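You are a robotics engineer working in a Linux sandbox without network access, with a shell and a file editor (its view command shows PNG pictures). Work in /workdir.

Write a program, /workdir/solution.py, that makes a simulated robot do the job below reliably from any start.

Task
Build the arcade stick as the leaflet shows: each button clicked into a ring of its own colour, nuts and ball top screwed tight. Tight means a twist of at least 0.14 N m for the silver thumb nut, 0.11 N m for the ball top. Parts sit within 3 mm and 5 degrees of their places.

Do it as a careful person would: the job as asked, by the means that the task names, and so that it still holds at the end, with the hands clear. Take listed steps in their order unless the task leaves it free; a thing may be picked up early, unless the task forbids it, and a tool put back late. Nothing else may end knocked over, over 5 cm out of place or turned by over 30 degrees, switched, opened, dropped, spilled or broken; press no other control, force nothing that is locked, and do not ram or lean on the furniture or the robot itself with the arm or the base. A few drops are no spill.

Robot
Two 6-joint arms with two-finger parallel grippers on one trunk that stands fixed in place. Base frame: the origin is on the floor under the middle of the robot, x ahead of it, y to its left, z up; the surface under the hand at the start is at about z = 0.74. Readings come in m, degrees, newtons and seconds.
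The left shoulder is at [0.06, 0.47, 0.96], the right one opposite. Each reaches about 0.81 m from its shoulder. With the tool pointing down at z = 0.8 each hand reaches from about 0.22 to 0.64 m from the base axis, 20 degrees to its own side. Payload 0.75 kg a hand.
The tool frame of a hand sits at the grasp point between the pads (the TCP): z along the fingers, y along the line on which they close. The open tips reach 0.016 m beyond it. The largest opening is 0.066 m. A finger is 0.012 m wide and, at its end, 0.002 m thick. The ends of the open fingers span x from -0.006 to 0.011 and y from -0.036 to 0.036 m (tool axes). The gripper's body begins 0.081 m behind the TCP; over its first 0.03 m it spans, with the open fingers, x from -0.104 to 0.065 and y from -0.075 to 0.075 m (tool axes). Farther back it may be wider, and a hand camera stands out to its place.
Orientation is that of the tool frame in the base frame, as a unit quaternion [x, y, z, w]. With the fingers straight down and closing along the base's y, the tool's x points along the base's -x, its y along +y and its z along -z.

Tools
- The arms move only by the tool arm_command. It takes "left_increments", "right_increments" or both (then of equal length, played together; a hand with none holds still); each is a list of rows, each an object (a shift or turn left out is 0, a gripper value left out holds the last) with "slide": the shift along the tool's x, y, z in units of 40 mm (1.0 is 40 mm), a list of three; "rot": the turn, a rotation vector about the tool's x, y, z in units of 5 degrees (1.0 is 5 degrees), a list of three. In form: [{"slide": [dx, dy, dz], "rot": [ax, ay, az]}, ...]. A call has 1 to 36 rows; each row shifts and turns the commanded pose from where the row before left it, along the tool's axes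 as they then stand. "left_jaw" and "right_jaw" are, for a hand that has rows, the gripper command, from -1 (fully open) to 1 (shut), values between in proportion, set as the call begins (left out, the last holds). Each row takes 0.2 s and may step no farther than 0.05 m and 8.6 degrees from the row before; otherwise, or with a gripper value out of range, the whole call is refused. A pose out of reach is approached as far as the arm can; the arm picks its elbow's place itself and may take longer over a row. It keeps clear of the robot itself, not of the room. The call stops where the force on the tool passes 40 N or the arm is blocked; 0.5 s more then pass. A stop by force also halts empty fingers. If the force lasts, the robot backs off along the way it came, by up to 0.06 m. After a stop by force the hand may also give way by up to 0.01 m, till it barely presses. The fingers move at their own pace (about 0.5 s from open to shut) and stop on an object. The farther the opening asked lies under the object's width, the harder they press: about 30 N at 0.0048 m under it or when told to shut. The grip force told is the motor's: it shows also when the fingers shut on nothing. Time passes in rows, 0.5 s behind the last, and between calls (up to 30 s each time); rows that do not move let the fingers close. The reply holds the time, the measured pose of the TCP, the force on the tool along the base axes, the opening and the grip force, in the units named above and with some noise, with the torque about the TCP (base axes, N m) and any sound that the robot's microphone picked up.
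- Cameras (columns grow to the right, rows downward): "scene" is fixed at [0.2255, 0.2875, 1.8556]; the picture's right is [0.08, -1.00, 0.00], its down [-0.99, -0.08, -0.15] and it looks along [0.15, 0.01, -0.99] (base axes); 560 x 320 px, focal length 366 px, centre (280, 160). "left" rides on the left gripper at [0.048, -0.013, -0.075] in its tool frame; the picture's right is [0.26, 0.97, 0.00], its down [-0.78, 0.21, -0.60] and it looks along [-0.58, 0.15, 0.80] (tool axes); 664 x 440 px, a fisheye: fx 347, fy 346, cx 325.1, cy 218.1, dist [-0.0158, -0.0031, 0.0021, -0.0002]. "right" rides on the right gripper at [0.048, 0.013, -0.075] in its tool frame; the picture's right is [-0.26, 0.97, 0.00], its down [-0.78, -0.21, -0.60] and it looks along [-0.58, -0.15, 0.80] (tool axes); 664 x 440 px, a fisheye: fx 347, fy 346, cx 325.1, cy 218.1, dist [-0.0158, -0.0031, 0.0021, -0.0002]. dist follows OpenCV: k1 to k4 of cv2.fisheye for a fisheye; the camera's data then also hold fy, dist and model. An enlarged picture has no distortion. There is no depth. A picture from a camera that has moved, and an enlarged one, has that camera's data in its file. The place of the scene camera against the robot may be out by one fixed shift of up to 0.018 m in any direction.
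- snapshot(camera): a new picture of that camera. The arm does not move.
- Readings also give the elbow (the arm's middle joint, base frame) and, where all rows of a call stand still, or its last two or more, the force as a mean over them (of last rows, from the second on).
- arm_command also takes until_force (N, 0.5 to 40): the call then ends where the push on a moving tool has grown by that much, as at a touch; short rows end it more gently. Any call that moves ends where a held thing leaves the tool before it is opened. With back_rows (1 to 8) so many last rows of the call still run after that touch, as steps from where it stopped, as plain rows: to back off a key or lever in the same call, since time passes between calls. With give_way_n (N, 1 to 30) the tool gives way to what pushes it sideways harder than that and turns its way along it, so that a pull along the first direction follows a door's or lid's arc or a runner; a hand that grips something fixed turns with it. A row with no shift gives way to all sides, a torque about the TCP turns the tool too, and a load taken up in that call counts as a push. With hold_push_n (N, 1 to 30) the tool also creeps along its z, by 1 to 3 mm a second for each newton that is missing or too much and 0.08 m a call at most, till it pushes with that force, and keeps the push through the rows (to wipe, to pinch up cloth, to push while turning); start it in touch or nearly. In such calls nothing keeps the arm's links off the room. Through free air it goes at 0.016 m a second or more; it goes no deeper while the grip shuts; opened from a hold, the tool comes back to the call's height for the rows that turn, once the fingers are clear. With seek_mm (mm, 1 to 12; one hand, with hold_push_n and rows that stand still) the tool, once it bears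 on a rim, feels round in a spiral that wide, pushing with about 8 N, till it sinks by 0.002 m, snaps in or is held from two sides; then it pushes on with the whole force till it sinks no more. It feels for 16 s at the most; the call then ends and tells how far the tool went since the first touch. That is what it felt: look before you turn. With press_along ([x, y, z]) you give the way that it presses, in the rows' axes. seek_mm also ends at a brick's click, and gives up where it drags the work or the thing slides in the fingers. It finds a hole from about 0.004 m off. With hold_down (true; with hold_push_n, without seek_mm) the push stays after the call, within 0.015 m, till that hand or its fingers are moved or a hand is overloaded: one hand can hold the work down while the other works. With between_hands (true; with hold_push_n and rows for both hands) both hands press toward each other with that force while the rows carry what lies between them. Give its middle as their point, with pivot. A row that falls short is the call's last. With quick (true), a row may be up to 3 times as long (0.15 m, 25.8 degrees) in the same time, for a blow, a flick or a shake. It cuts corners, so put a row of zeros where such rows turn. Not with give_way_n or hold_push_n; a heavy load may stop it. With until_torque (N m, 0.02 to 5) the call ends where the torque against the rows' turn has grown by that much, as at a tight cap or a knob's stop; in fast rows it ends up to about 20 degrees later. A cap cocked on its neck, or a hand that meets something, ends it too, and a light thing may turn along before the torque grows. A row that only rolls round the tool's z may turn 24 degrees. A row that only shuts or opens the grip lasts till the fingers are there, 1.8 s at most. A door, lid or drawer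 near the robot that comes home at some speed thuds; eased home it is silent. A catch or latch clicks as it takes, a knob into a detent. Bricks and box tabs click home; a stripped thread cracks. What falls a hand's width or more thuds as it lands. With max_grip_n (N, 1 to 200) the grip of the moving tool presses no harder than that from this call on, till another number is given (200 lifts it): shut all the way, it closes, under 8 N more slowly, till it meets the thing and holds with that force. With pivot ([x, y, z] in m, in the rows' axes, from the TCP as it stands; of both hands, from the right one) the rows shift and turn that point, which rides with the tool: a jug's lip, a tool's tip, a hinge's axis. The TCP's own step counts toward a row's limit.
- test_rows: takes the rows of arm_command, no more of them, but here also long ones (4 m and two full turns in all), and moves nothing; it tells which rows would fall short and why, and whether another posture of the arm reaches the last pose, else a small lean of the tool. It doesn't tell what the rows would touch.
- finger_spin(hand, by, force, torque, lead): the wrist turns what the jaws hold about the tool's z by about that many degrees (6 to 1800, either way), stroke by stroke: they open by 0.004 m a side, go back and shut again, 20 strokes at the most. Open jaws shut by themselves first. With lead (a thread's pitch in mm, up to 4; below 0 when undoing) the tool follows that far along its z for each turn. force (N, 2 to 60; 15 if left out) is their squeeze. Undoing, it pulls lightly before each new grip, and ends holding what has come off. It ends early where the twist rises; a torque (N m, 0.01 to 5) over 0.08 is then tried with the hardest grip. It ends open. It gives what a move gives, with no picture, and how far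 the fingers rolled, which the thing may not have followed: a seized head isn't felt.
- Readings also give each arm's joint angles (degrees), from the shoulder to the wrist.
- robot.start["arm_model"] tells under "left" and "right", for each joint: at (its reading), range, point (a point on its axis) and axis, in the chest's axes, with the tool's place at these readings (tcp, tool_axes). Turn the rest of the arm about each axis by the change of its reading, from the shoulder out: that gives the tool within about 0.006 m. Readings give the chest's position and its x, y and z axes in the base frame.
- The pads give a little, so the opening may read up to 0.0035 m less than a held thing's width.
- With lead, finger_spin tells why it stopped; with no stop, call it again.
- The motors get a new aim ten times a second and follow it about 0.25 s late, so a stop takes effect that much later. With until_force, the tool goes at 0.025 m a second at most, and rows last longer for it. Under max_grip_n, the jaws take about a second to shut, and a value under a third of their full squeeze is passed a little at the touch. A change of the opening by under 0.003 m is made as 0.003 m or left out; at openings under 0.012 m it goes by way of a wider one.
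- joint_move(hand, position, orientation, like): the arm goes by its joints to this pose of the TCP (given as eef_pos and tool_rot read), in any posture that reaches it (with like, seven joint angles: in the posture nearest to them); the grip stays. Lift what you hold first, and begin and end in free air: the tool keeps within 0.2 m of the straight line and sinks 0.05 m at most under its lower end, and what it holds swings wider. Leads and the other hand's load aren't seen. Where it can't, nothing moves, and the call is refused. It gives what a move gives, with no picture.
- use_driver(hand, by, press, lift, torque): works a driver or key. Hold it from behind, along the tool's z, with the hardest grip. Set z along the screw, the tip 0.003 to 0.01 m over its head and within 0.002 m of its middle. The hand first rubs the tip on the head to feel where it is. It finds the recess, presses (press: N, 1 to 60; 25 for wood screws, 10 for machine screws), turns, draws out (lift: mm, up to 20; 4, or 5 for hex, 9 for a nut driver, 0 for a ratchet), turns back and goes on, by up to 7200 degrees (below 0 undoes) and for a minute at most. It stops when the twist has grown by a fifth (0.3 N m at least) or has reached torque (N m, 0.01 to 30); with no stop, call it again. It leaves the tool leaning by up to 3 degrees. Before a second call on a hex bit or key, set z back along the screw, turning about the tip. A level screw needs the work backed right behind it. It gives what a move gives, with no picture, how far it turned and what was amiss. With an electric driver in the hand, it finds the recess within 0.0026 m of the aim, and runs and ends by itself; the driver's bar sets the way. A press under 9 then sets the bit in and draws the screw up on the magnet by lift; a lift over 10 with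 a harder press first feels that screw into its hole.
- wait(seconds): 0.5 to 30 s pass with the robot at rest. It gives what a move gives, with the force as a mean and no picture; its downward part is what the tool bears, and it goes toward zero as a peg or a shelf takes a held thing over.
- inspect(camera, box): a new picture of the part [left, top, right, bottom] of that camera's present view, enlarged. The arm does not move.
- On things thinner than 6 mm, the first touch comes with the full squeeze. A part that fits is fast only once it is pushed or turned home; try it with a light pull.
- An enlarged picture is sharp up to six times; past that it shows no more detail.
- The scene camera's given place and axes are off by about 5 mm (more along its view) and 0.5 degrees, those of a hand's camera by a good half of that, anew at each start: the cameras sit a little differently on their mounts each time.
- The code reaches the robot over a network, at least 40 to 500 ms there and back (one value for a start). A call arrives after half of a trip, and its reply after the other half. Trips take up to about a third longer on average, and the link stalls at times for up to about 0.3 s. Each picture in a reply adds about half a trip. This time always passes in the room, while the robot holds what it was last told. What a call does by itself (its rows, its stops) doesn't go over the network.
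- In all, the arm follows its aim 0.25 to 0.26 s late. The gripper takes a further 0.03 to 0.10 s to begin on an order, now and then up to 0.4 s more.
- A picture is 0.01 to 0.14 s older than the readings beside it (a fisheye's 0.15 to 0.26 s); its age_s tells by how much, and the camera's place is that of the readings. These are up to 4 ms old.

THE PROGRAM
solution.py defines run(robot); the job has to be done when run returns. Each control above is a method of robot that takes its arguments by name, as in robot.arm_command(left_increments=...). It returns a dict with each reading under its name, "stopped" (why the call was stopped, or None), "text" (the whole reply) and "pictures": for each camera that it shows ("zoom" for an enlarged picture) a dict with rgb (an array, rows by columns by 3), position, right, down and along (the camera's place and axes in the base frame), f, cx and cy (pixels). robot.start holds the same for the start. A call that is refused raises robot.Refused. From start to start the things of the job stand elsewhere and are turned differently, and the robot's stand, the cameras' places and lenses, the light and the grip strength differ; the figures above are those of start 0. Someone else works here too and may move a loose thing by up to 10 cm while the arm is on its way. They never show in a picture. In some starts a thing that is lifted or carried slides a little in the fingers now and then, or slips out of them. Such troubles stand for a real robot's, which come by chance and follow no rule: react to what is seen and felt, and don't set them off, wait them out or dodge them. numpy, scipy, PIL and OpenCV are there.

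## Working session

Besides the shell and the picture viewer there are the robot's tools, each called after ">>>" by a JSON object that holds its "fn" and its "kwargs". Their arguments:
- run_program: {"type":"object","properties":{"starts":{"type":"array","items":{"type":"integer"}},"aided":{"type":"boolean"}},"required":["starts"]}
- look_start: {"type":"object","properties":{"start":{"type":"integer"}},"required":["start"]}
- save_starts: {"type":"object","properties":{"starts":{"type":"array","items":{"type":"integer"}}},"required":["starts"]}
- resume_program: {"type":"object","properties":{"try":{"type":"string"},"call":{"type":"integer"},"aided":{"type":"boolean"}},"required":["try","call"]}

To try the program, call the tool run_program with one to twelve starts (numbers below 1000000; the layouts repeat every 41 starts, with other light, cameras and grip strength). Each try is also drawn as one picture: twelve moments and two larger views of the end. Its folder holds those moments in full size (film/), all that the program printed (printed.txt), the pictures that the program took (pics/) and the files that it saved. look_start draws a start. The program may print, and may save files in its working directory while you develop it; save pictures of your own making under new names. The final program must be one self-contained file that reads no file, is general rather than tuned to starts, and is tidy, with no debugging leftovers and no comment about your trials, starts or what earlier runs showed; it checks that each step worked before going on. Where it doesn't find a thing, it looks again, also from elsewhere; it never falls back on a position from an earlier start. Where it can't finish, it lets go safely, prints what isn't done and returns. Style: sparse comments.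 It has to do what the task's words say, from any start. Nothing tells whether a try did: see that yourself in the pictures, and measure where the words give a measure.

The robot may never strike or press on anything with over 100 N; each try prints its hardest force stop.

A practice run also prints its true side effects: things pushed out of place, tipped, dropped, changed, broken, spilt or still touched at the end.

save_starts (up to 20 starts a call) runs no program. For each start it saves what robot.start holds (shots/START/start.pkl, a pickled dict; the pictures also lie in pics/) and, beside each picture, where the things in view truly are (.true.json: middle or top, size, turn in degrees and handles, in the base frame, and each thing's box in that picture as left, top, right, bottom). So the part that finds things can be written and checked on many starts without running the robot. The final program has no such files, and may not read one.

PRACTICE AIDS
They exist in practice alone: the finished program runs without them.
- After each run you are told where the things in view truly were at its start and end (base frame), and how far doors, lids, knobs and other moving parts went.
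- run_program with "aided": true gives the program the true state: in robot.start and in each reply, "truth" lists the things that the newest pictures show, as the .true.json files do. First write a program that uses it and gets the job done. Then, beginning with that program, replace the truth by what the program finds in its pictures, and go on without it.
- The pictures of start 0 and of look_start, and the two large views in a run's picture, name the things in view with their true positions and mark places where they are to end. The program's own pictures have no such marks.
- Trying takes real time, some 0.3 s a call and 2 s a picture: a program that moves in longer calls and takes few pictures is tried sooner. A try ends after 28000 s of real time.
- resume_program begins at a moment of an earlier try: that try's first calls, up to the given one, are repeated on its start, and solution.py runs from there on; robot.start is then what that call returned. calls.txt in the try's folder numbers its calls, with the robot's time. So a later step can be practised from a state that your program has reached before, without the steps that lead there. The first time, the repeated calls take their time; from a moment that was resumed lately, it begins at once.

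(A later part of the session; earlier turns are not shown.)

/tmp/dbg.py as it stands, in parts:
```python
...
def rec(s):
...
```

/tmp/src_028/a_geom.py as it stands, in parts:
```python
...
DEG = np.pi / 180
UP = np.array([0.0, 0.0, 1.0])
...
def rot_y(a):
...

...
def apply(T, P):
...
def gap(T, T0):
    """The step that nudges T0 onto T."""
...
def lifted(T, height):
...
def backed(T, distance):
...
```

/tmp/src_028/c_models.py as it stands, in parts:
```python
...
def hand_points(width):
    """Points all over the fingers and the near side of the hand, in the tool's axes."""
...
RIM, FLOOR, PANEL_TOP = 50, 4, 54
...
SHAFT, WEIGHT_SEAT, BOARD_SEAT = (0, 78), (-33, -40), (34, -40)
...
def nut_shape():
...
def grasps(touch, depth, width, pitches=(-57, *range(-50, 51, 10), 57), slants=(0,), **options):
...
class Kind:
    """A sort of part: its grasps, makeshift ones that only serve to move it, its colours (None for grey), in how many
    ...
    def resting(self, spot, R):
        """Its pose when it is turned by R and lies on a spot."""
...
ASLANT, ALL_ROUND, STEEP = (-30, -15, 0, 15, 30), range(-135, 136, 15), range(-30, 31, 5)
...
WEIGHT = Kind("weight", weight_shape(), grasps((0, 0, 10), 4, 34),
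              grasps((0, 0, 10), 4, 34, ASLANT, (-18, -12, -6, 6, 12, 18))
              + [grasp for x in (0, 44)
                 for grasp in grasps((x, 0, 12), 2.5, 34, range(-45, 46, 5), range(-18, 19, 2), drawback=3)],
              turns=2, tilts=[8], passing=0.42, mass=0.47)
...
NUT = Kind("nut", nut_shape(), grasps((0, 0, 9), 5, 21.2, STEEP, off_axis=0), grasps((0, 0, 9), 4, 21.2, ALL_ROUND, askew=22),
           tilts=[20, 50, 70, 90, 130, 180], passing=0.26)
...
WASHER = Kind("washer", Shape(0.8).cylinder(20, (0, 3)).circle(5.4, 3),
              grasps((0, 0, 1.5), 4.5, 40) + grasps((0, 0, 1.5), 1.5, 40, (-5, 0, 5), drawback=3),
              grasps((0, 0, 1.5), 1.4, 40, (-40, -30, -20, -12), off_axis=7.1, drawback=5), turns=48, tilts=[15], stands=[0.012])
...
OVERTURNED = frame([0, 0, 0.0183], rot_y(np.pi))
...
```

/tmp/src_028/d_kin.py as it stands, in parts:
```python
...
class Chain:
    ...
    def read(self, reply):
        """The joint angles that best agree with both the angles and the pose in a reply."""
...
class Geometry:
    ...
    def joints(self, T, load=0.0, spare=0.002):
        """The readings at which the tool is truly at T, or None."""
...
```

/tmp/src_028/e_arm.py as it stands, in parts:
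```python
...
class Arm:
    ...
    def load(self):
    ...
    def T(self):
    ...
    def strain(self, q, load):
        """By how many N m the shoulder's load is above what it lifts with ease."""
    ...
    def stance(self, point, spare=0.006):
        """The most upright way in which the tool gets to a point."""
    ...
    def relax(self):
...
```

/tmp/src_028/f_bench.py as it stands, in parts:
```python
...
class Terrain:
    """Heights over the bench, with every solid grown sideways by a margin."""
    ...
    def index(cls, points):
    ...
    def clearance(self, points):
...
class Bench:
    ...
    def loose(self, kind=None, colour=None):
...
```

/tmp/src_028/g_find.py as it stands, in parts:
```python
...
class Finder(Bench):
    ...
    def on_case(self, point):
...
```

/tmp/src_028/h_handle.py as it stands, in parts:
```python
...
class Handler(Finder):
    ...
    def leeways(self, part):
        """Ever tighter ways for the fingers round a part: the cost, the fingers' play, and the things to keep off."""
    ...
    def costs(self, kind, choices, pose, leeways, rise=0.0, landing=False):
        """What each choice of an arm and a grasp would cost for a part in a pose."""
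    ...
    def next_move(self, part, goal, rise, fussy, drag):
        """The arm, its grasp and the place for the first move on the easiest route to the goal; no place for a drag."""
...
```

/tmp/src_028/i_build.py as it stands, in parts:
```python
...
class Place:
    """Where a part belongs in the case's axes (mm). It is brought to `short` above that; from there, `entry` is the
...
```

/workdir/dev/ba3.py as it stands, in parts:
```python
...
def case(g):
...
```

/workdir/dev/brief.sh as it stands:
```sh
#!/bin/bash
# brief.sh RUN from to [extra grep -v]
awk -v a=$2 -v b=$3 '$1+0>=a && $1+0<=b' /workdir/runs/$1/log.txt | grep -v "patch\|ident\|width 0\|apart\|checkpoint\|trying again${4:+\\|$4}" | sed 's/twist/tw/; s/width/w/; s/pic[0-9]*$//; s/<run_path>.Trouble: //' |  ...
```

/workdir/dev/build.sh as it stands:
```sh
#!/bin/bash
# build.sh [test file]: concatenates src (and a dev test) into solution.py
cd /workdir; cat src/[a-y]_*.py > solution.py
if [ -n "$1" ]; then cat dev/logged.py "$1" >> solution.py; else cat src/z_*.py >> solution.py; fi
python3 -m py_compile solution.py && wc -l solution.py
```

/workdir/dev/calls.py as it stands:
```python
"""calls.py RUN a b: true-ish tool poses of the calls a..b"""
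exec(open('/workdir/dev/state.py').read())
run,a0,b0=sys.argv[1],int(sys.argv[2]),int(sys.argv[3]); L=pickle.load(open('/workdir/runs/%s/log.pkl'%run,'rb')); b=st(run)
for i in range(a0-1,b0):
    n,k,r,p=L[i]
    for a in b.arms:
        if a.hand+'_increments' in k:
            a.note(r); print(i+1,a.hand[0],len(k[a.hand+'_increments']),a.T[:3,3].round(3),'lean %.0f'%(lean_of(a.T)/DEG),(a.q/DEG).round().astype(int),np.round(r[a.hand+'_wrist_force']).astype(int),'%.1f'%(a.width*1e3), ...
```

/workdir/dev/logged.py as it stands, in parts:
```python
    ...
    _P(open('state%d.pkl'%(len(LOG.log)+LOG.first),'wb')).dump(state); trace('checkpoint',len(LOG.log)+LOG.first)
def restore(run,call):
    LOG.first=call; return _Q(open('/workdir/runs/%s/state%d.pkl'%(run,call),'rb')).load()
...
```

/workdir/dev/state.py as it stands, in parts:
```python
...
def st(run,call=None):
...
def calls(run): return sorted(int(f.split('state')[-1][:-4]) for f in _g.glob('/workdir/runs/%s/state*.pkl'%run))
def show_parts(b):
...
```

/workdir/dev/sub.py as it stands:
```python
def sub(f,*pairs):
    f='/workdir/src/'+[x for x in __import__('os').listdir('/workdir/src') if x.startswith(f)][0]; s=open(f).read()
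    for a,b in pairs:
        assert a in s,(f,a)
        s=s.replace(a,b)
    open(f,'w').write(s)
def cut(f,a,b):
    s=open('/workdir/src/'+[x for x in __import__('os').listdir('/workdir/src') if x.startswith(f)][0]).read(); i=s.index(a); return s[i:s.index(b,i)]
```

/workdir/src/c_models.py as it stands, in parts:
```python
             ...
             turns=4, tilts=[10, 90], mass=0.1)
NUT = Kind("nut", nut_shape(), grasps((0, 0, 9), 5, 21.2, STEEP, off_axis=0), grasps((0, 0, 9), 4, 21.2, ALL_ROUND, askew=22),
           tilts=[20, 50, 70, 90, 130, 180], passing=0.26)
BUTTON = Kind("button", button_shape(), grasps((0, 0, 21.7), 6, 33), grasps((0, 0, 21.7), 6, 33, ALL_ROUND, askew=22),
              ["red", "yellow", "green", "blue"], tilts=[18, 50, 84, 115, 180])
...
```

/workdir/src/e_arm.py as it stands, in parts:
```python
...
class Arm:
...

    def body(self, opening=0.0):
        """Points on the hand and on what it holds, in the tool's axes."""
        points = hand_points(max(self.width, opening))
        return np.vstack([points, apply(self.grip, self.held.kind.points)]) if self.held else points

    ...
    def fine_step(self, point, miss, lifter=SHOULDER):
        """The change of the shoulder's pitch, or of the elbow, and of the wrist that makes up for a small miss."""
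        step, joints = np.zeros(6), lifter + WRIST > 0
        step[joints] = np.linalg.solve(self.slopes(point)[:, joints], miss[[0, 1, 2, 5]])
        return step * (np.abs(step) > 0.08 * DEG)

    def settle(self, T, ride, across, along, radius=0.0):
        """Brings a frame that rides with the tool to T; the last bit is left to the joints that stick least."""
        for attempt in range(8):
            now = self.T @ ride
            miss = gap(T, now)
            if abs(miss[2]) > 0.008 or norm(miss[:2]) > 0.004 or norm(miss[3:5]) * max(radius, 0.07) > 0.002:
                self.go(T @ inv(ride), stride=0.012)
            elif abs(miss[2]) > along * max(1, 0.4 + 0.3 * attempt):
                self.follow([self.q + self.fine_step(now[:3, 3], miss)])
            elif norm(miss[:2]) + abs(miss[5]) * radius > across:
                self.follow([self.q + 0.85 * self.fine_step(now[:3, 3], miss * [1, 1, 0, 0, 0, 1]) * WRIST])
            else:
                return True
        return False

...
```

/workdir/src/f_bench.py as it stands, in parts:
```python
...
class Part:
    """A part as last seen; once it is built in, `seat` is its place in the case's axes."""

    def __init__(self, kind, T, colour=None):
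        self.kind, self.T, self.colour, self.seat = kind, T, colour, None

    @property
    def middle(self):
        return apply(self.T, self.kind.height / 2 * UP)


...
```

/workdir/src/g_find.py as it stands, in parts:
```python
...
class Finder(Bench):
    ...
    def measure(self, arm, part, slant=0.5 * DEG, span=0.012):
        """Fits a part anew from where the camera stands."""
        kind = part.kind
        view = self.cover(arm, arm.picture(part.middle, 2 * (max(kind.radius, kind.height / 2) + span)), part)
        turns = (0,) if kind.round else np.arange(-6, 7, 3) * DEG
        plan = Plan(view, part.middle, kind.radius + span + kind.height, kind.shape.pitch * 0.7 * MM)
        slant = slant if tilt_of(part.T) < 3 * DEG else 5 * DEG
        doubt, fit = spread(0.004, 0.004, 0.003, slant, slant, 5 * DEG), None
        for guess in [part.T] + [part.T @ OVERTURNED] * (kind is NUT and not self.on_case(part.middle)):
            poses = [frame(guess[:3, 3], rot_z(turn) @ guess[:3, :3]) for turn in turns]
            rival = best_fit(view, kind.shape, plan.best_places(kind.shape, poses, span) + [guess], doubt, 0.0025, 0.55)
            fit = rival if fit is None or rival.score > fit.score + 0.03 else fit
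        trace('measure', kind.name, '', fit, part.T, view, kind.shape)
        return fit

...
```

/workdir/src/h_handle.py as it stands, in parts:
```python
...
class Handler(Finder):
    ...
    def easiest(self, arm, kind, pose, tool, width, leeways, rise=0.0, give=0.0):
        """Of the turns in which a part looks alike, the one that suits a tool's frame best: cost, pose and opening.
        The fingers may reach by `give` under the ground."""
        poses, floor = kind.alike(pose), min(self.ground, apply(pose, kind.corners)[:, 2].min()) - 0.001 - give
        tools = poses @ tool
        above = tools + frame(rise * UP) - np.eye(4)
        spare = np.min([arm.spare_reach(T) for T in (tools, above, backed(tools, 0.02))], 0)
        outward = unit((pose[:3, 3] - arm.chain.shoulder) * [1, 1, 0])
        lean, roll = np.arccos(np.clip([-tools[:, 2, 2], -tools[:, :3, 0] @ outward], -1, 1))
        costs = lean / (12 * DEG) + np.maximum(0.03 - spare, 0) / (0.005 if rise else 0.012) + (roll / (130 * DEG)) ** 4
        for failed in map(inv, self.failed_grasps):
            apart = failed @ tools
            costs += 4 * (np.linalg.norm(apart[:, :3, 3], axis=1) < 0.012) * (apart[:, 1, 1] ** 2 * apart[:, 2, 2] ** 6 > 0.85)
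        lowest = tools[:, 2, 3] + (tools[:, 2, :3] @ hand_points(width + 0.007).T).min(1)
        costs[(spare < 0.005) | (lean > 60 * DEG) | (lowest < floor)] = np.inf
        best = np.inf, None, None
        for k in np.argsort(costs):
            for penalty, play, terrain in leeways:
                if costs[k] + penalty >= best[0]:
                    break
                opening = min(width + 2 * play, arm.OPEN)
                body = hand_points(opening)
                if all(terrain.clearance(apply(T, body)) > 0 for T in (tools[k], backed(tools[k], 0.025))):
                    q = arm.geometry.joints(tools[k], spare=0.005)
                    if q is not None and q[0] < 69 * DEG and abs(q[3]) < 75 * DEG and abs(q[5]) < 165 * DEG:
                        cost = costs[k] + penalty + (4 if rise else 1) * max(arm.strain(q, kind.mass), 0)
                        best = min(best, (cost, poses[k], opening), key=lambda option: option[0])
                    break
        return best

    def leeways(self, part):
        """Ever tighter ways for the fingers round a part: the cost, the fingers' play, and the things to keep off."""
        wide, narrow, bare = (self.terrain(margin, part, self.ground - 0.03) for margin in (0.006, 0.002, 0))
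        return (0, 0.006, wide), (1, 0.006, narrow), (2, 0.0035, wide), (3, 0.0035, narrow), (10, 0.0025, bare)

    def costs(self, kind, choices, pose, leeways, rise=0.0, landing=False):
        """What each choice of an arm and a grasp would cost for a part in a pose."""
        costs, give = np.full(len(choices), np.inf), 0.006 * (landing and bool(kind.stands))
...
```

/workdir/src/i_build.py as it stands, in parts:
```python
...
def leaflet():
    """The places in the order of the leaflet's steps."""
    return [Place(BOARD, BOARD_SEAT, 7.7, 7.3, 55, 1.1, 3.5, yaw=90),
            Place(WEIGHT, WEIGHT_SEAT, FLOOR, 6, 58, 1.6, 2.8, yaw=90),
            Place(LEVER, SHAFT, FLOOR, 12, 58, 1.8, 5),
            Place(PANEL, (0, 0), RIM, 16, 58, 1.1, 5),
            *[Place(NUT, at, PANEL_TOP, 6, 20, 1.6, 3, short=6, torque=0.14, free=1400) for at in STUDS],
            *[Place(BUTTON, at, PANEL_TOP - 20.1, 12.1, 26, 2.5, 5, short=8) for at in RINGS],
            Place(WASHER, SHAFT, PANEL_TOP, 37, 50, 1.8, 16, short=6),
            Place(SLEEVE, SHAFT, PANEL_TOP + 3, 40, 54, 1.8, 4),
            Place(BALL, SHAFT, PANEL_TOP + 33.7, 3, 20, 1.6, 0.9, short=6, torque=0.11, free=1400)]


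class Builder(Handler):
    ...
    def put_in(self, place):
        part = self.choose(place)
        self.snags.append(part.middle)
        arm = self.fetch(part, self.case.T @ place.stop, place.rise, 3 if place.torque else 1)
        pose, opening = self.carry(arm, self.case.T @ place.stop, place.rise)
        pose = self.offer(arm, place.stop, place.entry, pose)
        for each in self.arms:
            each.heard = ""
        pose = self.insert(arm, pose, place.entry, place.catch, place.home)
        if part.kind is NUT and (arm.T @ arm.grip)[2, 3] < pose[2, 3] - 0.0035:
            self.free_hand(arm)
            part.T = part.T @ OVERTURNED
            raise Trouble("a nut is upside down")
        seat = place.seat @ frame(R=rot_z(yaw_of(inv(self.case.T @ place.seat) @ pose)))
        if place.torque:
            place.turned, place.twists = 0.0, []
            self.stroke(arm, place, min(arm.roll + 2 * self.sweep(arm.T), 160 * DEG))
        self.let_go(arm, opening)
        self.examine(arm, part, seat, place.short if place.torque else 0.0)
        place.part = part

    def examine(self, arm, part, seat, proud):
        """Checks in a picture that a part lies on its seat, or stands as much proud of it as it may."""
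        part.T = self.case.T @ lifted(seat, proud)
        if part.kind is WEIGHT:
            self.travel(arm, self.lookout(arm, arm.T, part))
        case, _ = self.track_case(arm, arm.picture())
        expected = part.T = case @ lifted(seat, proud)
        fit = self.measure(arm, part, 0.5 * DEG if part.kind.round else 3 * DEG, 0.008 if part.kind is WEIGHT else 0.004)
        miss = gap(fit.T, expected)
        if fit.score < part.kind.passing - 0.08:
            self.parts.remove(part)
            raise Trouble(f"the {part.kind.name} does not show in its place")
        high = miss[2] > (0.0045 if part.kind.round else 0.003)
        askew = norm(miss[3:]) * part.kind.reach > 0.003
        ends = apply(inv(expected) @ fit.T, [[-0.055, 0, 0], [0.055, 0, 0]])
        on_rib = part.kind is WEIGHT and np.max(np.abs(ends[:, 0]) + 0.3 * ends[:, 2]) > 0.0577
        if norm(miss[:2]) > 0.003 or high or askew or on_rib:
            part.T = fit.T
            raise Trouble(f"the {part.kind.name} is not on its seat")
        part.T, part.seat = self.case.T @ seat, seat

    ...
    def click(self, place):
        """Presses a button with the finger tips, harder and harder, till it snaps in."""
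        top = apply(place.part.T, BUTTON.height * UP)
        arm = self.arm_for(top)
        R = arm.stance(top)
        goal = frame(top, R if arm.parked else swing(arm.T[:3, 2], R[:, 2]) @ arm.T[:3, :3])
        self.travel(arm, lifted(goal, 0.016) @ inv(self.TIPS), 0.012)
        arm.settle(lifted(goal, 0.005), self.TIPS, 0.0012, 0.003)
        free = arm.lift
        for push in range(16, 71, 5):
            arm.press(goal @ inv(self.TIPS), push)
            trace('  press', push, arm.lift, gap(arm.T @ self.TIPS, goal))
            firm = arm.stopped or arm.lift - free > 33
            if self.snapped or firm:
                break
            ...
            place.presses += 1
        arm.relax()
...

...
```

```bash
cd /workdir; cat > /tmp/ed.py <<'E'
exec(open('/workdir/dev/sub.py').read())
old=cut('h_','        best = np.inf, None, None\n','    def leeways(')
sub('h_',(old,'''        best = np.inf, None, None
        for k in np.argsort(costs):
            if costs[k] >= best[0]:
                break
            q = arm.geometry.joints(tools[k], spare=0.005)
            cost = np.inf if q is None else costs[k] + arm.awkwardness(q, kind.mass, 4 if rise else 1)
            for penalty, play, terrain in leeways:
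                if cost + penalty >= best[0]:
                    break
                opening = min(width + 2 * play, arm.OPEN)
                body = hand_points(opening)
                if all(terrain.clearance(apply(T, body)) > 0 for T in (tools[k], backed(tools[k], 0.025))):
                    dug = max(self.depth_in_mat(apply(tools[k], hand_points(opening + 0.006))) - give - 0.002, 0)
                    best = min(best, (cost + penalty + dug / 0.0006, poses[k], opening), key=lambda option: option[0])
        return best

    def depth_in_mat(self, points):
        points = points[points[:, 2] < self.ground]
        over_mat = self.levels[Terrain.index(points)] > self.ground - self.MAT / 2
        return self.ground - points[over_mat, 2].min(initial=self.ground)

'''))
sub('e_',('''    def body(self, opening=0.0):''','''    def awkwardness(self, q, load, care):
        """How ill a posture suits fine work: near the trunk, with a straight or wound-up wrist, or under strain."""
        if q[0] > 69 * DEG or abs(q[3]) > 75 * DEG or q[4] < 14 * DEG or abs(q[5]) > 165 * DEG:
            return np.inf
        return max(26 - q[4] / DEG, 0) / 4 + care * max(self.strain(q, load), 0)

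    def body(self, opening=0.0):'''),
('''        return step * (np.abs(step) > 0.08 * DEG)''','''        return step * (np.abs(step) > 0.08 * DEG) / max(1.0, np.abs(step).max() / (7 * DEG))'''),
('''        for attempt in range(8):
            now = self.T @ ride
            miss = gap(T, now)
            if abs(miss[2]) > 0.008''','''        free = self.lift
        for attempt in range(8):
            now = self.T @ ride
            miss = gap(T, now)
            if self.lift - free > 12:
                self.relax()
                break
            if abs(miss[2]) > 0.008'''))
sub('i_',('''        R = arm.stance(top)
''','''        R = arm.stance(top + 0.025 * UP, 0.009)
'''),
("Place(WASHER, SHAFT, PANEL_TOP, 37, 50, 1.8, 16, short=6)","Place(WASHER, SHAFT, PANEL_TOP, 37, 50, 1.8, 24, short=6)"),
("0.0045 if part.kind.round else 0.003","0.0045 if part.kind.round or part.kind is WEIGHT else 0.003"),
("            part.T = part.T @ OVERTURNED\n","            part.T, part.felt = lifted(part.T @ OVERTURNED, -0.004), True\n"))
sub('f_',('''is built in, `seat` is its place in the case's axes."""''','''is built in, `seat` is its place in the case's axes. It is `felt` when a
    touch has told which way up it is."""'''),
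("self.kind, self.T, self.colour, self.seat = kind, T, colour, None","self.kind, self.T, self.colour, self.seat, self.felt = kind, T, colour, None, False"))
sub('g_',("(kind is NUT and not self.on_case(part.middle)):","(kind is NUT and not (part.felt or self.on_case(part.middle))):"))
sub('c_',('''NUT = Kind("nut", nut_shape(), grasps((0, 0, 9), 5, 21.2, STEEP, off_axis=0), grasps((0, 0, 9), 4, 21.2, ALL_ROUND, askew=22),
''','''NUT = Kind("nut", nut_shape(), grasps((0, 0, 9), 5, 21.2, STEEP, off_axis=0),
           grasps((0, 0, 9), 4, 21.2, ALL_ROUND, askew=22) + grasps((0, 0, 7.5), 3, 21.2, (-140, -130, 130, 140), off_axis=3.6),
'''))
E
python3 /tmp/ed.py; sed -i 's/^def restore(run,call):/Part.felt=False\ndef restore(run,call):/' dev/logged.py; cat > /tmp/t19.py <<'E'
exec(open('/workdir/dev/state.py').read())
import time
print(calls('028_start19'))
b=st('028_start19',1009); b.failed_grasps=[]; show_parts(b)
place=[p for p in b.places if not p.done][0]; print(place)
part=b.loose(NUT)[0]; print(part.T.round(3))
b.review=lambda p:None
for z in (None,):
  for xy in ((0.315,0.40),(0.33,0.1),(0.42,-0.2),(0.55,-0.2),(0.5,0.5)):
    part.T=NUT.resting(np.r_[xy,b.ground],rot_y(np.pi)); t=time.time()
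    try: b.next_move(part,b.case.T@place.stop,place.rise,3,False)
    except Trouble as e: print(xy,e)
    print(time.time()-t)
E
python3 /tmp/t19.py | cut -c1-220
```

```text
[79, 108, 165, 196, 225, 370, 559, 785, 1009]
case [0.437 0.233 0.748]
ball top red [ 0.58  -0.185  0.765] t0; button yellow [0.269 0.08  0.753] t84; button blue [ 0.563 -0.115  0.76 ] t0; button green [0.438 0.037 0.759] t0; button red [ 0.496 -0.2    0.758] t0; button red [ 0.323 -0.086  
the nut at (66, -116) mm in the case
[[ 1.    -0.004  0.     0.308]
 [ 0.004  1.     0.     0.402]
 [-0.    -0.     1.     0.745]
 [ 0.     0.     0.     1.   ]]
   0    0s route nut left [  -0. -140.   -0.] [0.315 0.4   0.76 ] [0.321 0.42  0.757] relay 105 20.92
7.98408579826355
   0    0s route nut left [  -0. -140.   -0.] [0.33 0.1  0.76] [0.321 0.42  0.757] relay 105 23.98
7.922552585601807
   0    0s route nut right [  -0. -140.   -0.] [ 0.42 -0.2   0.76] [ 0.387 -0.191  0.757] relay 105 24.33
7.193701267242432
   0    0s route nut right [  -0. -140.   -0.] [ 0.55 -0.2   0.76] [ 0.387 -0.191  0.757] relay 105 24.99
7.17315411567688
   0    0s route nut left [  -0. -140.   -0.] [0.5  0.5  0.76] [0.321 0.42  0.757] relay 105 20.91
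7.284870624542236
```

```bash
cd /workdir; echo '[["028_start19",1009,1]]' > dev/resume.json; dev/build.sh dev/t_full.py; for n in 1 13 14; do timeout 280 python3 /tmp/dbg.py $n 2>&1 | tail -2 | cut -c1-200; done; dev/build.sh dev/t_res.py
```

```text
2367 solution.py
done 19/19 []
real 30 s, sim 1163 s
done 19/19 []
real 42 s, sim 1333 s
done 19/19 []
real 43 s, sim 1334 s
2365 solution.py
```

>>> {"fn": "resume_program", "kwargs": {"try": "028_start19", "call": 1009, "aided": true}}

```text
start 19: the program ran to its end; ended at 5198 s after 3766 calls; force stops 0; side effects: none; picture: runs/029_start19/film.png
truly, at the start (base frame, m): steel weight middle [0.603, 0.193, 0.756], turned -92.0 degrees; encoder board middle [0.533, 0.416, 0.755], turned -25.0 degrees; lever unit middle [0.536, 0.539, 0.794], turned 93.0 degrees; button panel middle [0.405, 0.528, 0.772], turned -90.0 degrees; dust washer middle [0.57, 0.028, 0.761], turned 90.0 degrees; shaft sleeve middle [0.437, -0.186, 0.762], turned -38.0 degrees; silver thumb nut middle [0.634, -0.203, 0.751], turned -163.0 degrees; silver thumb nut middle [0.559, -0.027, 0.755], turned -26.0 degrees; silver thumb nut middle [0.508, -0.074, 0.755], turned 19.0 degrees; silver thumb nut middle [0.459, -0.098, 0.755], turned 116.0 degrees; red arcade button middle [0.493, -0.203, 0.763], turned 10.0 degrees; red arcade button middle [0.323, -0.089, 0.763], turned -35.0 degrees; yellow arcade button middle [0.271, 0.079, 0.756], turned -52.0 degrees; yellow arcade button middle [0.395, -0.142, 0.763], turned 174.0 degrees; green arcade button middle [0.345, -0.157, 0.763], turned 90.0 degrees; green arcade button middle [0.439, 0.034, 0.763], turned -177.0 degrees
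truly, at the end (base frame, m): steel weight middle [0.427, 0.189, 0.762], turned 97.0 degrees; encoder board middle [0.493, 0.197, 0.765], turned -83.0 degrees; lever unit middle [0.446, 0.31, 0.8], turned 7.0 degrees; button panel middle [0.456, 0.233, 0.802], turned -83.0 degrees; dust washer middle [0.569, 0.029, 0.761], turned 90.0 degrees; shaft sleeve middle [0.436, -0.185, 0.762], turned -38.0 degrees; silver thumb nut middle [0.535, 0.127, 0.811], turned 23.0 degrees; silver thumb nut middle [0.375, 0.34, 0.811], turned 61.0 degrees; silver thumb nut middle [0.404, 0.11, 0.811], turned 4.0 degrees; silver thumb nut middle [0.506, 0.356, 0.811], turned 164.0 degrees; red arcade button middle [0.492, -0.202, 0.763], turned 10.0 degrees; red arcade button middle [0.322, -0.088, 0.763], turned -35.0 degrees; yellow arcade button middle [0.271, 0.079, 0.756], turned -52.0 degrees; yellow arcade button middle [0.395, -0.141, 0.763], turned 174.0 degrees; green arcade button middle [0.344, -0.156, 0.763], turned 90.0 degrees; green arcade button middle [0.438, 0.035, 0.763], turned -177.0 degrees
done 7/19 ['the fingers missed the nut', 'the fingers missed the nut', 'the fingers missed the nut', 'the fingers missed the nut', 'the fingers missed the nut', 'the fingers missed the nut']
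real 13053 s, sim 5198 s
```

```bash
cd /workdir; wc -l runs/029_start19/log.txt; dev/brief.sh 029_start19 0 420 "track" | cut -c1-135 | head -90
```

```text
2798 runs/029_start19/log.txt
0  ===== the nut at (66, -116) mm in the case
0  route nut left [0. 0. 0.] [0.308 0.402 0.745] [0.505 0.118 0.808] 0.8258
2  measure nut 0.36/202 [-0.3 0.5 -1.6 0. 0.2 -0. ]
7  grasp [ 0.5 -0.6 -0.5 -0.3 -0.2 -0.2] opening 0.0332 lift 1.8
10  grip nut 0.33/163 [-0.3 0.1 -1.5 0.4 1.1 -0. ]
12  grip nut 0.50/165 [-0.1 0.1 0. 0.6 0.3 -0. ]
14  grip nut 0.51/158 [ 0.1 0.1 -0.1 0.3 -0.1 -0. ]
16  grip nut 0.52/158 [ 0.1 -0. -0. -0.1 -0.2 -0. ]
20  tap [-0. -0.] [ 0.9694 -0.2091]
    6 sinks -> [-0.  -0.6  0.4 -0.4 -0.  -0. ] 8.9
    1 turns -> 153 tw 0.001 lag -0.08 drift 0.8 z 6.7 w 19.9 lift 1.2
32  measure nut 0.20/206 [-1.3 0. -0.4 -0.1 0. 0. ]
42  TROUBLE the fingers missed the nut
54  TROUBLE the fingers missed the nut
64  TROUBLE the fingers missed the nut
76  TROUBLE the fingers missed the nut
86  TROUBLE the fingers missed the nut
    1 turns -> 473 tw 0.021 lag 0.21 drift 0.5 z 12.3 w 19.9 lift 2.0
104  TROUBLE the fingers missed the nut
```

```bash
cd /workdir; grep -v "  turn \|patch\|ident" runs/029_start19/log.txt | cut -c1-140 | sed -n '28,75p'; grep "TROUBLE\|GIVE" runs/029_start19/log.txt | cut -c1-150; python3 dev/turns.py 029_start19 nut | cut -c1-300 | head -20
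```

```text
the fingers missed the nut; trying again
  54 1512s TROUBLE <run_path>.Trouble: the fingers missed the nut
  60 1520s track left 0.74/914 [-1.   0.3  0.7  0.1 -0.   0.1] pic60
  62 1522s track left 0.53/700 [ 0.9 -0.3  1.1 -0.   0.  -0. ] pic62
the fingers missed the nut; trying again
  64 1526s TROUBLE <run_path>.Trouble: the fingers missed the nut
  70 1534s track left 0.74/915 [-0.8  0.2  0.8  0.  -0.   0.1] pic70
  72 1536s track left 0.54/705 [ 0.9 -0.2  1.1 -0.  -0.  -0.1] pic72
the fingers missed the nut; trying again
  76 1542s TROUBLE <run_path>.Trouble: the fingers missed the nut
  82 1549s track left 0.74/922 [-0.8  0.2  0.7  0.  -0.   0.1] pic82
  84 1552s track left 0.53/701 [ 0.6 -0.4  1.1 -0.  -0.  -0. ] pic84
the fingers missed the nut; trying again
  86 1556s TROUBLE <run_path>.Trouble: the fingers missed the nut
  92 1564s track left 0.76/913 [-0.4  0.   0.9  0.  -0.   0.1] pic92
  94 1566s track left 0.53/714 [ 0.7  0.1  1.1 -0.  -0.  -0.1] pic94
 102 1580s track left 0.53/661 [ 0.   0.   1.4 -0.  -0.   0. ] pic102
the fingers missed the nut; trying again
 104 1583s TROUBLE <run_path>.Trouble: the fingers missed the nut
 110 1591s track left 0.75/911 [-0.7 -0.1  0.9  0.  -0.   0.2] pic110
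 112 1593s track left 0.53/704 [ 1.  -0.1  1.1 -0.   0.  -0. ] pic112
 121 1609s track left 0.53/672 [ 0.3  0.2  1.3 -0.  -0.   0.1] pic121
 128 1622s track left 0.52/656 [-0.1 -0.4  1.  -0.1 -0.   0. ] pic128
 140 1638s track left 0.53/653 [ 0.   0.4  1.3 -0.  -0.  -0. ] pic140
 171 1668s track left 0.52/647 [ 0.1 -0.2  1.  -0.  -0.   0.1] pic171
 187 1684s track left 0.53/639 [ 0.1  0.1  1.3 -0.1 -0.   0.1] pic187
 213 1710s track left 0.52/661 [ 0.  -0.1  1.2 -0.  -0.   0.1] pic213
 238 1735s track left 0.52/661 [ 0.3  0.   0.7 -0.1 -0.   0.1] pic238
 265 1761s track left 0.52/653 [-0.2  0.1  1.1 -0.1 -0.  -0. ] pic265
 293 1788s track left 0.53/650 [-0.1  0.2  1.3 -0.1 -0.   0. ] pic293
 320 1815s track left 0.52/655 [-0.   0.2  1.1 -0.1 -0.   0. ] pic320
 346 1841s track left 0.53/633 [ 0.1 -0.   1.  -0.  -0.   0. ] pic346
 374 1868s track left 0.52/643 [ 0.2 -0.3  1.3 -0.  -0.   0. ] pic374
 392 1886s track left 0.52/645 [ 0.1 -0.   1.3 -0.  -0.   0.1] pic392
 418 1912s track left 0.52/658 [ 0.5 -0.1  1.2 -0.  -0.   0.1] pic418
 446 1939s track left 0.52/667 [ 0.  -0.2  1.2 -0.   0.   0. ] pic446
 471 1964s track left 0.51/659 [ 0.4 -0.2  1.1 -0.  -0.   0.1] pic471
 498 1991s track left 0.52/664 [ 0.3 -0.   1.1 -0.  -0.   0. ] pic498
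 524 2016s track left 0.53/655 [-0.2  0.   1.2 -0.  -0.   0. ] pic524
 550 2043s track left 0.52/667 [-0.1  0.   1.4 -0.  -0.   0.1] pic550
 577 2069s track left 0.52/652 [ 0.1 -0.   1.1 -0.  -0.  -0. ] pic577
 604 2095s track left 0.52/646 [ 0.2  0.   1.  -0.  -0.  -0. ] pic604
 632 2123s track left 0.51/656 [ 0.1 -0.2  1.1 -0.1 -0.   0. ] pic632
 659 2149s track left 0.52/649 [-0.   0.1  1.1 -0.1 -0.   0. ] pic659
 688 2177s track left 0.52/653 [-0.1  0.1  1.2 -0.1 -0.   0. ] pic688
 714 2203s track left 0.53/647 [-0.4  0.1  1.6 -0.   0.   0.1] pic714
 743 2231s track left 0.52/668 [ 0.7 -0.1  1.1 -0.   0.   0.1] pic743
 770 2258s track left 0.52/656 [ 0.3  0.   1.1 -0.   0.   0.2] pic770
  42 1496s TROUBLE <run_path>.Trouble: the fingers missed the nut
  54 1512s TROUBLE <run_path>.Trouble: the fingers missed the nut
  64 1526s TROUBLE <run_path>.Trouble: the fingers missed the nut
  76 1542s TROUBLE <run_path>.Trouble: the fingers missed the nut
  86 1556s TROUBLE <run_path>.Trouble: the fingers missed the nut
 104 1583s TROUBLE <run_path>.Trouble: the fingers missed the nut
1918 3378s TROUBLE <run_path>.Trouble: the nut does not get tight
3758 5187s TROUBLE <run_path>.Trouble: the nut does not get tight
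3764 5195s GIVE UP too many tries for the nut at (66, -116) mm in the case
029_start19 nut taps 1 h 0.4 deg 42743 strokes 154 tw .061 .002 .020 .029 .039 .003 .020 z 9.4 w 19.9 | 0.20/206 [-1.3  0.  -0.4 -0. TROUBLE
```

```bash
cd /workdir; cat dev/crop.py; cat dev/turns.py; ls runs/029_start19 runs/029_start19/pics | head -30
```

```text
"""crop.py RUN call... : crops round each traced part fit, raw above, with the fit below"""
exec(open('/workdir/dev/state.py').read()); exec(open('/workdir/dev/core.py').read().split('_cache={}')[1].join(['_cache={}','']).replace('load(F','_load(F'))
run=sys.argv[1]; A,B=[],[]; S=200
for c in sys.argv[2:]:
    if '/' in c: run,c=c.split('/')
    X=[x for x in runlog(run)[2] if x['call']==int(c) and x['tag'] not in('track',)]; x=max(X,key=lambda x:x['score'])
    v=fitview(run,x); u=x['uv']; m=(u.max(0)+u.min(0))/2; h=max(np.ptp(u,axis=0).max()*.9,30); k=S/2/h
    M=np.array([[k,0,S/2-k*m[0]],[0,k,S/2-k*m[1]]]); im=cv2.warpAffine((255*(v.rgb/255.)**.7).astype('u1'),M,(S,S),flags=cv2.INTER_CUBIC); j=im.copy()
    for p in u@M[:,:2].T+M[:,2]: cv2.circle(j,tuple((p*16).astype(int)),12,(255,0,255),-1,cv2.LINE_AA,4)
    cv2.putText(im,'%s %.2f'%(c,x['score']),(2,14),0,.5,(255,255,0),1); A.append(im); B.append(j)
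cv2.imwrite('/workdir/pics/v.png',np.vstack([np.hstack(A),np.hstack(B)])[...,::-1])
"""turns.py RUN [kind]: one line per screwed part"""
import sys,re,glob
for d in sorted(glob.glob('/workdir/runs/'+sys.argv[1]+'*')):
    for sec in open(d+'/log.txt').read().split('=====')[1:]:
        if not re.match(' the (%s)'%(sys.argv[2] if len(sys.argv)>2 else 'nut|ball'),sec): continue
        T=[l.split() for l in sec.split('\n') if '  turn ' in l]
        if not T: continue
        sinks=re.findall(r'sink \[.*?\]',sec); ms=re.findall(r'measure \D*(\S+ \[.*?\])',sec)
        h=re.split(r'[\s\[\]]+',sinks[-1])[3] if sinks else ''
        print(d.split('/')[-1],sec[5:8],'taps',sec.count(' tap '),'h',h,'deg',T[-1][3],'strokes',sec.count(' track ')-5,'tw',' '.join(t[5][1:5] if t[5][0]=='0' else t[5][:4] for t in T[-7:]),'z',T[-1][11],'w',T[-1][13],'|',ms[-1][:28],'TROUBLE'*('TROUBLE' in sec))
runs/029_start19:
calls.txt
extra.pkl
film
film.png
fits.pkl
log.pkl
log.txt
pics
printed.txt
solution.py
start.pkl
state1009.pkl
state4773.pkl

runs/029_start19/pics:
1071_zoom.json
1071_zoom.png
1073_zoom.json
1073_zoom.png
1074_left.json
1074_left.png
1081_left.json
1081_left.png
1083_left.json
1083_left.png
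1085_left.json
1085_left.png
1087_left.json
1087_left.png
```

```bash
cd /workdir; python3 dev/crop.py 029_start19 2 10 16 32; python3 dev/calls.py 029_start19 24 43 | cut -c1-120; grep "  turn " runs/029_start19/log.txt | awk 'NR<12 || NR%150==0' | cut -c1-100; python3 - <<'E'
import pickle
L=pickle.load(open('/workdir/runs/029_start19/log.pkl','rb'))
for i,(n,k,r,p) in enumerate(L):
    if 'truth' in r and (i<130 or i%600==0):
        t=[(x['centre'],x['tilt']) for x in r['truth'] if 'nut' in x['name'] and (abs(x['centre'][1]-0.12)<0.02 and x['centre'][0]>0.45 or x['centre'][1]>.38)]
        print(i+1,t,end='; ')
E
```

```text
24 l 2 [0.505 0.118 0.83 ] lean 2 [39 50 54  2 71 -7] [-2  1  5] 19.9 
25 l 2 [0.505 0.118 0.83 ] lean 2 [39 50 54  2 71 -7] [-6  4 10] 19.9 
26 l 7 [0.504 0.119 0.82 ] lean 2 [  38   51   55    2   70 -160] [0 0 1] 19.9 
27 l 1 [0.504 0.119 0.82 ] lean 2 [  38   51   55    2   70 -160] [ 0 -1 -1] 19.9 
28 l 3 [0.503 0.119 0.821] lean 2 [  38   51   55    2   70 -160] [0 0 0] 32.9 
29 l 6 [0.503 0.12  0.847] lean 2 [  38   49   53    2   74 -161] [ 0 -1 -1] 32.9 
30 l 3 [0.504 0.12  0.848] lean 2 [  38   49   53    2   74 -160] [ 0  0 -2] 65.8 
33 l 21 [0.507 0.118 0.86 ] lean 0 [ 39  51  47   1  79 160] [-3  3  0] 32.9 
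35 l 5 [0.506 0.117 0.833] lean 0 [ 39  52  50   1  75 160] [0 0 0] 32.9 
36 l 1 [0.505 0.118 0.831] lean 0 [ 39  52  50   1  75 160] [ 0 -1  1] 32.9 
37 l 1 [0.505 0.119 0.827] lean 0 [ 39  53  50   1  75 160] [-1  1  1] 32.9 
38 l 1 [0.505 0.119 0.828] lean 0 [ 39  52  50   1  75 161] [ 2 -1 -1] 32.9 
39 l 1 [0.507 0.117 0.83 ] lean 1 [ 39  52  50   1  74 160] [ 4 -4 -1] 32.9 
40 l 1 [0.504 0.118 0.83 ] lean 0 [ 39  52  51   1  75 160] [ 1  0 -1] 32.9 
41 l 1 [0.505 0.118 0.831] lean 0 [ 39  52  51   1  75 160] [ 1 -2 -1] 32.9 
42 l 3 [0.505 0.117 0.831] lean 1 [ 39  52  51   1  74 160] [ 3 -3  0] 12.0 
43 l 1 [0.505 0.117 0.831] lean 0 [ 39  52  51   1  74 160] [-2  2 -1] 12.0 
  26 1476s   turn 153 twist 0.001 lag -0.08 drift 0.8 z 6.7 width 19.9 lift 1.2
  98 1574s   turn 473 twist 0.021 lag 0.21 drift 0.5 z 12.3 width 19.9 lift 2.0
 117 1602s   turn 793 twist 0.009 lag 0.42 drift 0.5 z 12.1 width 19.9 lift 3.7
 124 1615s   turn 1113 twist 0.018 lag 0.41 drift 1.3 z 11.0 width 19.9 lift 0.9
 134 1631s   turn 1400 twist 0.047 lag 0.30 drift 1.2 z 10.2 width 19.9 lift 4.8
 135 1631s   turn 1416 twist -0.000 lag 0.10 drift 1.0 z 10.3 width 19.9 lift 1.6
 136 1632s   turn 1432 twist 0.029 lag 0.20 drift 0.9 z 9.9 width 19.9 lift 4.5
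 148 1646s   turn 1448 twist -0.003 lag 0.39 drift 1.1 z 11.6 width 19.9 lift 1.2
 149 1647s   turn 1464 twist 0.012 lag 0.09 drift 0.8 z 11.2 width 19.9 lift 4.0
 150 1648s   turn 1480 twist -0.019 lag 0.29 drift 0.9 z 11.0 width 19.9 lift 4.1
 151 1649s   turn 1496 twist 0.022 lag 0.20 drift 1.4 z 10.7 width 19.9 lift 9.2
 338 1831s   turn 3718 twist 0.023 lag 0.30 drift 1.5 z 6.5 width 19.9 lift 2.6
 543 2034s   turn 6115 twist -0.007 lag 0.80 drift 1.3 z 7.8 width 19.9 lift 0.4
 752 2240s   turn 8498 twist 0.020 lag 0.37 drift 1.2 z 8.8 width 19.9 lift 1.9
 966 2450s   turn 10877 twist 0.060 lag 0.42 drift 1.7 z 10.7 width 19.9 lift 5.6
1180 2658s   turn 13264 twist 0.039 lag 0.22 drift 3.2 z 10.8 width 19.9 lift 1.0
1380 2853s   turn 15610 twist 0.042 lag 0.42 drift 1.4 z 8.6 width 19.9 lift 3.4
1584 3053s   turn 17991 twist 0.014 lag 0.40 drift 1.1 z 10.0 width 19.9 lift 4.0
1803 3267s   turn 20389 twist 0.021 lag 0.33 drift 1.3 z 10.2 width 19.9 lift 3.9
2013 3478s   turn 22786 twist 0.033 lag 0.48 drift 0.3 z 11.1 width 19.9 lift 5.7
2215 3676s   turn 25168 twist 0.018 lag 0.39 drift 2.0 z 9.0 width 19.9 lift 5.4
2420 3878s   turn 27563 twist 0.040 lag 0.04 drift 1.6 z 9.0 width 19.9 lift 3.6
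2636 4092s   turn 29963 twist 0.029 lag 0.01 drift 0.1 z 10.3 width 19.9 lift 3.6
2845 4294s   turn 32363 twist 0.007 lag 0.27 drift 1.8 z 9.5 width 19.9 lift 0.2
3065 4510s   turn 34761 twist 0.028 lag 0.28 drift 0.4 z 6.2 width 19.9 lift 7.2
3274 4714s   turn 37131 twist 0.041 lag 0.49 drift 2.8 z 8.8 width 19.9 lift 7.9
3481 4919s   turn 39514 twist 0.068 lag 0.57 drift 1.0 z 10.2 width 19.9 lift 10.8
3691 5124s   turn 41912 twist 0.054 lag 0.30 drift 0.9 z 9.2 width 19.9 lift 8.1
1 [([0.315, 0.4, 0.755], 180)]; 2 [([0.315, 0.4, 0.755], 180)]; 3 [([0.315, 0.4, 0.755], 180)]; 4 [([0.315, 0.4, 0.755], 180)]; 5 [([0.315, 0.4, 0.755], 180)]; 6 [([0.315, 0.4, 0.755], 180)]; 7 [([0.315, 0.4, 0.755], 180)]; 8 [([0.315, 0.401, 0.755], 180)]; 9 [([0.314, 0.401, 0.776], 180)]; 10 [([0.314, 0.401, 0.776], 180)]; 11 [([0.508, 0.111, 0.845], 178)]; 12 [([0.508, 0.111, 0.845], 178)]; 13 [([0.509, 0.113, 0.842], 178)]; 14 [([0.508, 0.113, 0.842], 178)]; 15 [([0.507, 0.114, 0.831], 178)]; 16 [([0.507, 0.114, 0.831], 178)]; 17 [([0.506, 0.113, 0.83], 178)]; 18 [([0.507, 0.113, 0.829], 178)]; 19 [([0.508, 0.112, 0.829], 178)]; 20 [([0.508, 0.112, 0.829], 178)]; 21 [([0.506, 0.113, 0.826], 178)]; 22 [([0.505, 0.114, 0.822], 178)]; 23 [([0.507, 0.113, 0.822], 178)]; 24 [([0.507, 0.112, 0.822], 178)]; 25 [([0.507, 0.112, 0.821], 178)]; 26 [([0.506, 0.113, 0.811], 178)]; 27 [([0.506, 0.113, 0.812], 178)]; 28 [([0.506, 0.113, 0.811], 180)]; 29 [([0.506, 0.113, 0.811], 180)]; 30 [([0.506, 0.113, 0.811], 180)]; 31 [([0.506, 0.113, 0.811], 180)]; 32 [([0.506, 0.113, 0.811], 180)]; 33 [([0.506, 0.113, 0.811], 180)]; 34 [([0.506, 0.113, 0.811], 180)]; 35 [([0.506, 0.113, 0.811], 180)]; 36 [([0.506, 0.113, 0.811], 180)]; 37 [([0.506, 0.113, 0.811], 180)]; 38 [([0.506, 0.113, 0.811], 180)]; 39 [([0.506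, 0.113, 0.811], 180)]; 40 [([0.506, 0.113, 0.811], 180)]; 41 [([0.506, 0.113, 0.811], 180)]; 42 [([0.507, 0.113, 0.811], 180)]; 43 [([0.507, 0.113, 0.811], 180)]; 44 [([0.507, 0.113, 0.811], 180)]; 45 [([0.507, 0.113, 0.811], 180)]; 46 [([0.507, 0.113, 0.811], 180)]; 47 [([0.507, 0.113, 0.811], 180)]; 48 [([0.507, 0.113, 0.811], 180)]; 49 [([0.507, 0.113, 0.811], 180)]; 50 [([0.507, 0.113, 0.811], 180)]; 51 [([0.507, 0.113, 0.811], 180)]; 52 [([0.507, 0.113, 0.811], 180)]; 53 [([0.507, 0.113, 0.811], 180)]; 54 [([0.506, 0.112, 0.811], 180)]; 55 [([0.506, 0.112, 0.811], 180)]; 56 [([0.506, 0.112, 0.811], 180)]; 57 [([0.506, 0.112, 0.811], 180)]; 58 [([0.506, 0.112, 0.811], 180)]; 59 [([0.506, 0.112, 0.811], 180)]; 60 [([0.506, 0.112, 0.811], 180)]; 61 [([0.506, 0.112, 0.811], 180)]; 62 [([0.506, 0.112, 0.811], 180)]; 63 [([0.506, 0.112, 0.811], 180)]; 64 [([0.507, 0.113, 0.811], 179)]; 65 [([0.506, 0.113, 0.811], 179)]; 66 [([0.506, 0.113, 0.811], 180)]; 67 [([0.506, 0.113, 0.811], 180)]; 68 [([0.506, 0.113, 0.811], 180)]; 69 [([0.506, 0.113, 0.811], 180)]; 70 [([0.506, 0.113, 0.811], 180)]; 71 [([0.506, 0.113, 0.811], 180)]; 72 [([0.506, 0.113, 0.811], 180)]; 73 [([0.506, 0.113, 0.811], 180)]; 74 [([0.506, 0.113, 0.811], 180)]; 75 [([0.506, 0.113, 0.811], 180)]; 76 [([0.507, 0.113, 0.811], 180)]; 77 [([0.507, 0.113, 0.811], 180)]; 78 [([0.507, 0.113, 0.811], 180)]; 79 [([0.507, 0.113, 0.811], 180)]; 80 [([0.507, 0.113, 0.811], 180)]; 81 [([0.507, 0.113, 0.811], 180)]; 82 [([0.507, 0.113, 0.811], 180)]; 83 [([0.507, 0.113, 0.811], 180)]; 84 [([0.507, 0.113, 0.811], 180)]; 85 [([0.507, 0.113, 0.811], 180)]; 86 [([0.507, 0.113, 0.811], 180)]; 87 [([0.507, 0.113, 0.811], 180)]; 88 [([0.507, 0.113, 0.811], 180)]; 89 [([0.507, 0.113, 0.811], 180)]; 90 [([0.507, 0.113, 0.811],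 180)]; 91 [([0.507, 0.113, 0.811], 180)]; 92 [([0.507, 0.113, 0.811], 180)]; 93 [([0.507, 0.113, 0.811], 180)]; 94 [([0.507, 0.113, 0.811], 180)]; 95 [([0.507, 0.113, 0.811], 180)]; 96 [([0.507, 0.113, 0.811], 180)]; 97 [([0.506, 0.113, 0.811], 180)]; 98 [([0.507, 0.114, 0.811], 180)]; 99 [([0.507, 0.113, 0.811], 180)]; 100 [([0.507, 0.113, 0.811], 180)]; 101 [([0.507, 0.113, 0.811], 180)]; 102 [([0.507, 0.113, 0.811], 180)]; 103 [([0.507, 0.113, 0.811], 180)]; 104 [([0.507, 0.113, 0.813], 179)]; 105 [([0.507, 0.113, 0.814], 171)]; 106 [([0.508, 0.113, 0.811], 180)]; 107 [([0.508, 0.113, 0.811], 180)]; 108 [([0.508, 0.113, 0.811], 180)]; 109 [([0.508, 0.113, 0.811], 180)]; 110 [([0.508, 0.113, 0.811], 180)]; 111 [([0.508, 0.113, 0.811], 180)]; 112 [([0.508, 0.113, 0.811], 180)]; 113 [([0.508, 0.113, 0.811], 180)]; 114 [([0.508, 0.113, 0.811], 180)]; 115 [([0.508, 0.113, 0.811], 180)]; 116 [([0.508, 0.114, 0.811], 180)]; 117 [([0.508, 0.114, 0.811], 180)]; 118 [([0.509, 0.113, 0.811], 180)]; 119 [([0.509, 0.113, 0.811], 180)]; 120 [([0.509, 0.113, 0.811], 180)]; 121 [([0.509, 0.113, 0.811], 180)]; 122 [([0.509, 0.113, 0.811], 180)]; 123 [([0.508, 0.113, 0.811], 180)]; 124 [([0.508, 0.114, 0.811], 180)]; 125 [([0.508, 0.114, 0.811], 180)]; 126 [([0.508, 0.114, 0.811], 180)]; 127 [([0.508, 0.114, 0.811], 180)]; 128 [([0.508, 0.114, 0.811], 180)]; 129 [([0.508, 0.114, 0.811], 180)]; 130 [([0.508, 0.114, 0.811], 180)]; 601 [([0.511, 0.114, 0.811], 180)]; 1201 [([0.517, 0.118, 0.811], 180)]; 1801 [([0.522, 0.118, 0.811], 180)]; 2401 [([0.526, 0.12, 0.811], 180)]; 3001 [([0.529, 0.123, 0.811], 180)]; 3601 [([0.535, 0.126, 0.811], 180)]; 
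```

View /workdir/pics/v.png

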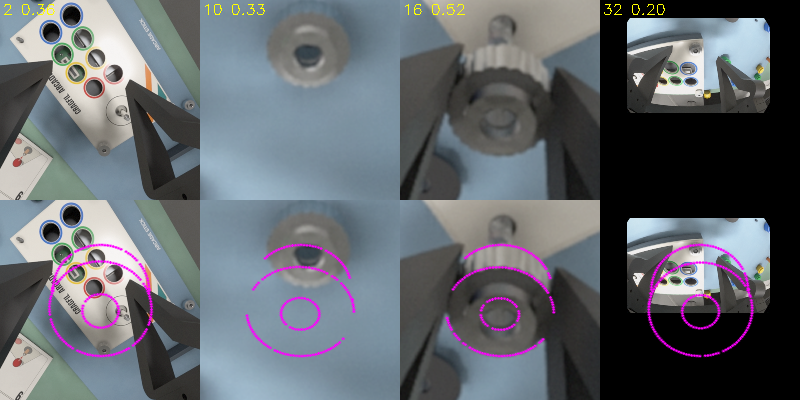

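```bash
cd /workdir; for r in runs/028_start* runs/026_start*; do awk '/===== the nut/{f=1} /===== the button/{f=0} f&&/ tap /{g=1} f&&g&&/  turn /{z=$12} f&&g&&z&&/ track /{printf "%s ", z; g=0; z=0}' $r/log.txt; done | tr ' ' '\n' | sort -n | tr '\n' ' '; echo;  for r in runs/028_start* runs/026_start*; do awk '/===== the nut/{f=1} /===== the button/{f=0} f&&/  turn /{g=1} f&&g&&/measure nut/{printf "%s ", substr($5,1,4); g=0}' $r/log.txt; done | tr ' ' '\n' | sort -n | head -30 | tr '\n' ' '
```

```text
9.9 11.1 11.3 11.6 11.6 12.1 12.1 12.2 12.2 12.2 12.4 12.7 12.7 12.8 12.8 13.0 13.0 13.0 13.0 13.1 13.2 13.3 13.3 13.3 13.4 13.6 13.6 13.6 13.6 13.7 13.7 13.8 13.8 13.8 13.9 14.0 14.0 14.0 14.1 14.1 14.2 14.2 14.2 14.2 14.2 14.3 14.3 14.3 14.4 14.4 14.4 14.4 14.4 14.5 14.6 14.6 14.7 14.7 14.9 14.9 14.9 14.9 15.0 15.1 15.2 15.3 15.3 15.3 15.4 15.5 15.6 15.8 15.9 16.1 16.2 16.2 16.3 16.4 16.5 16.5 17.2 17.6 17.9 18.1 
0.06 0.16 0.30 0.31 0.35 0.35 0.35 0.35 0.35 0.35 0.36 0.36 0.36 0.36 0.36 0.36 0.37 0.37 0.37 0.37 0.38 0.38 0.38 0.38 0.38 0.38 0.38 0.38 0.39 0.39 
```

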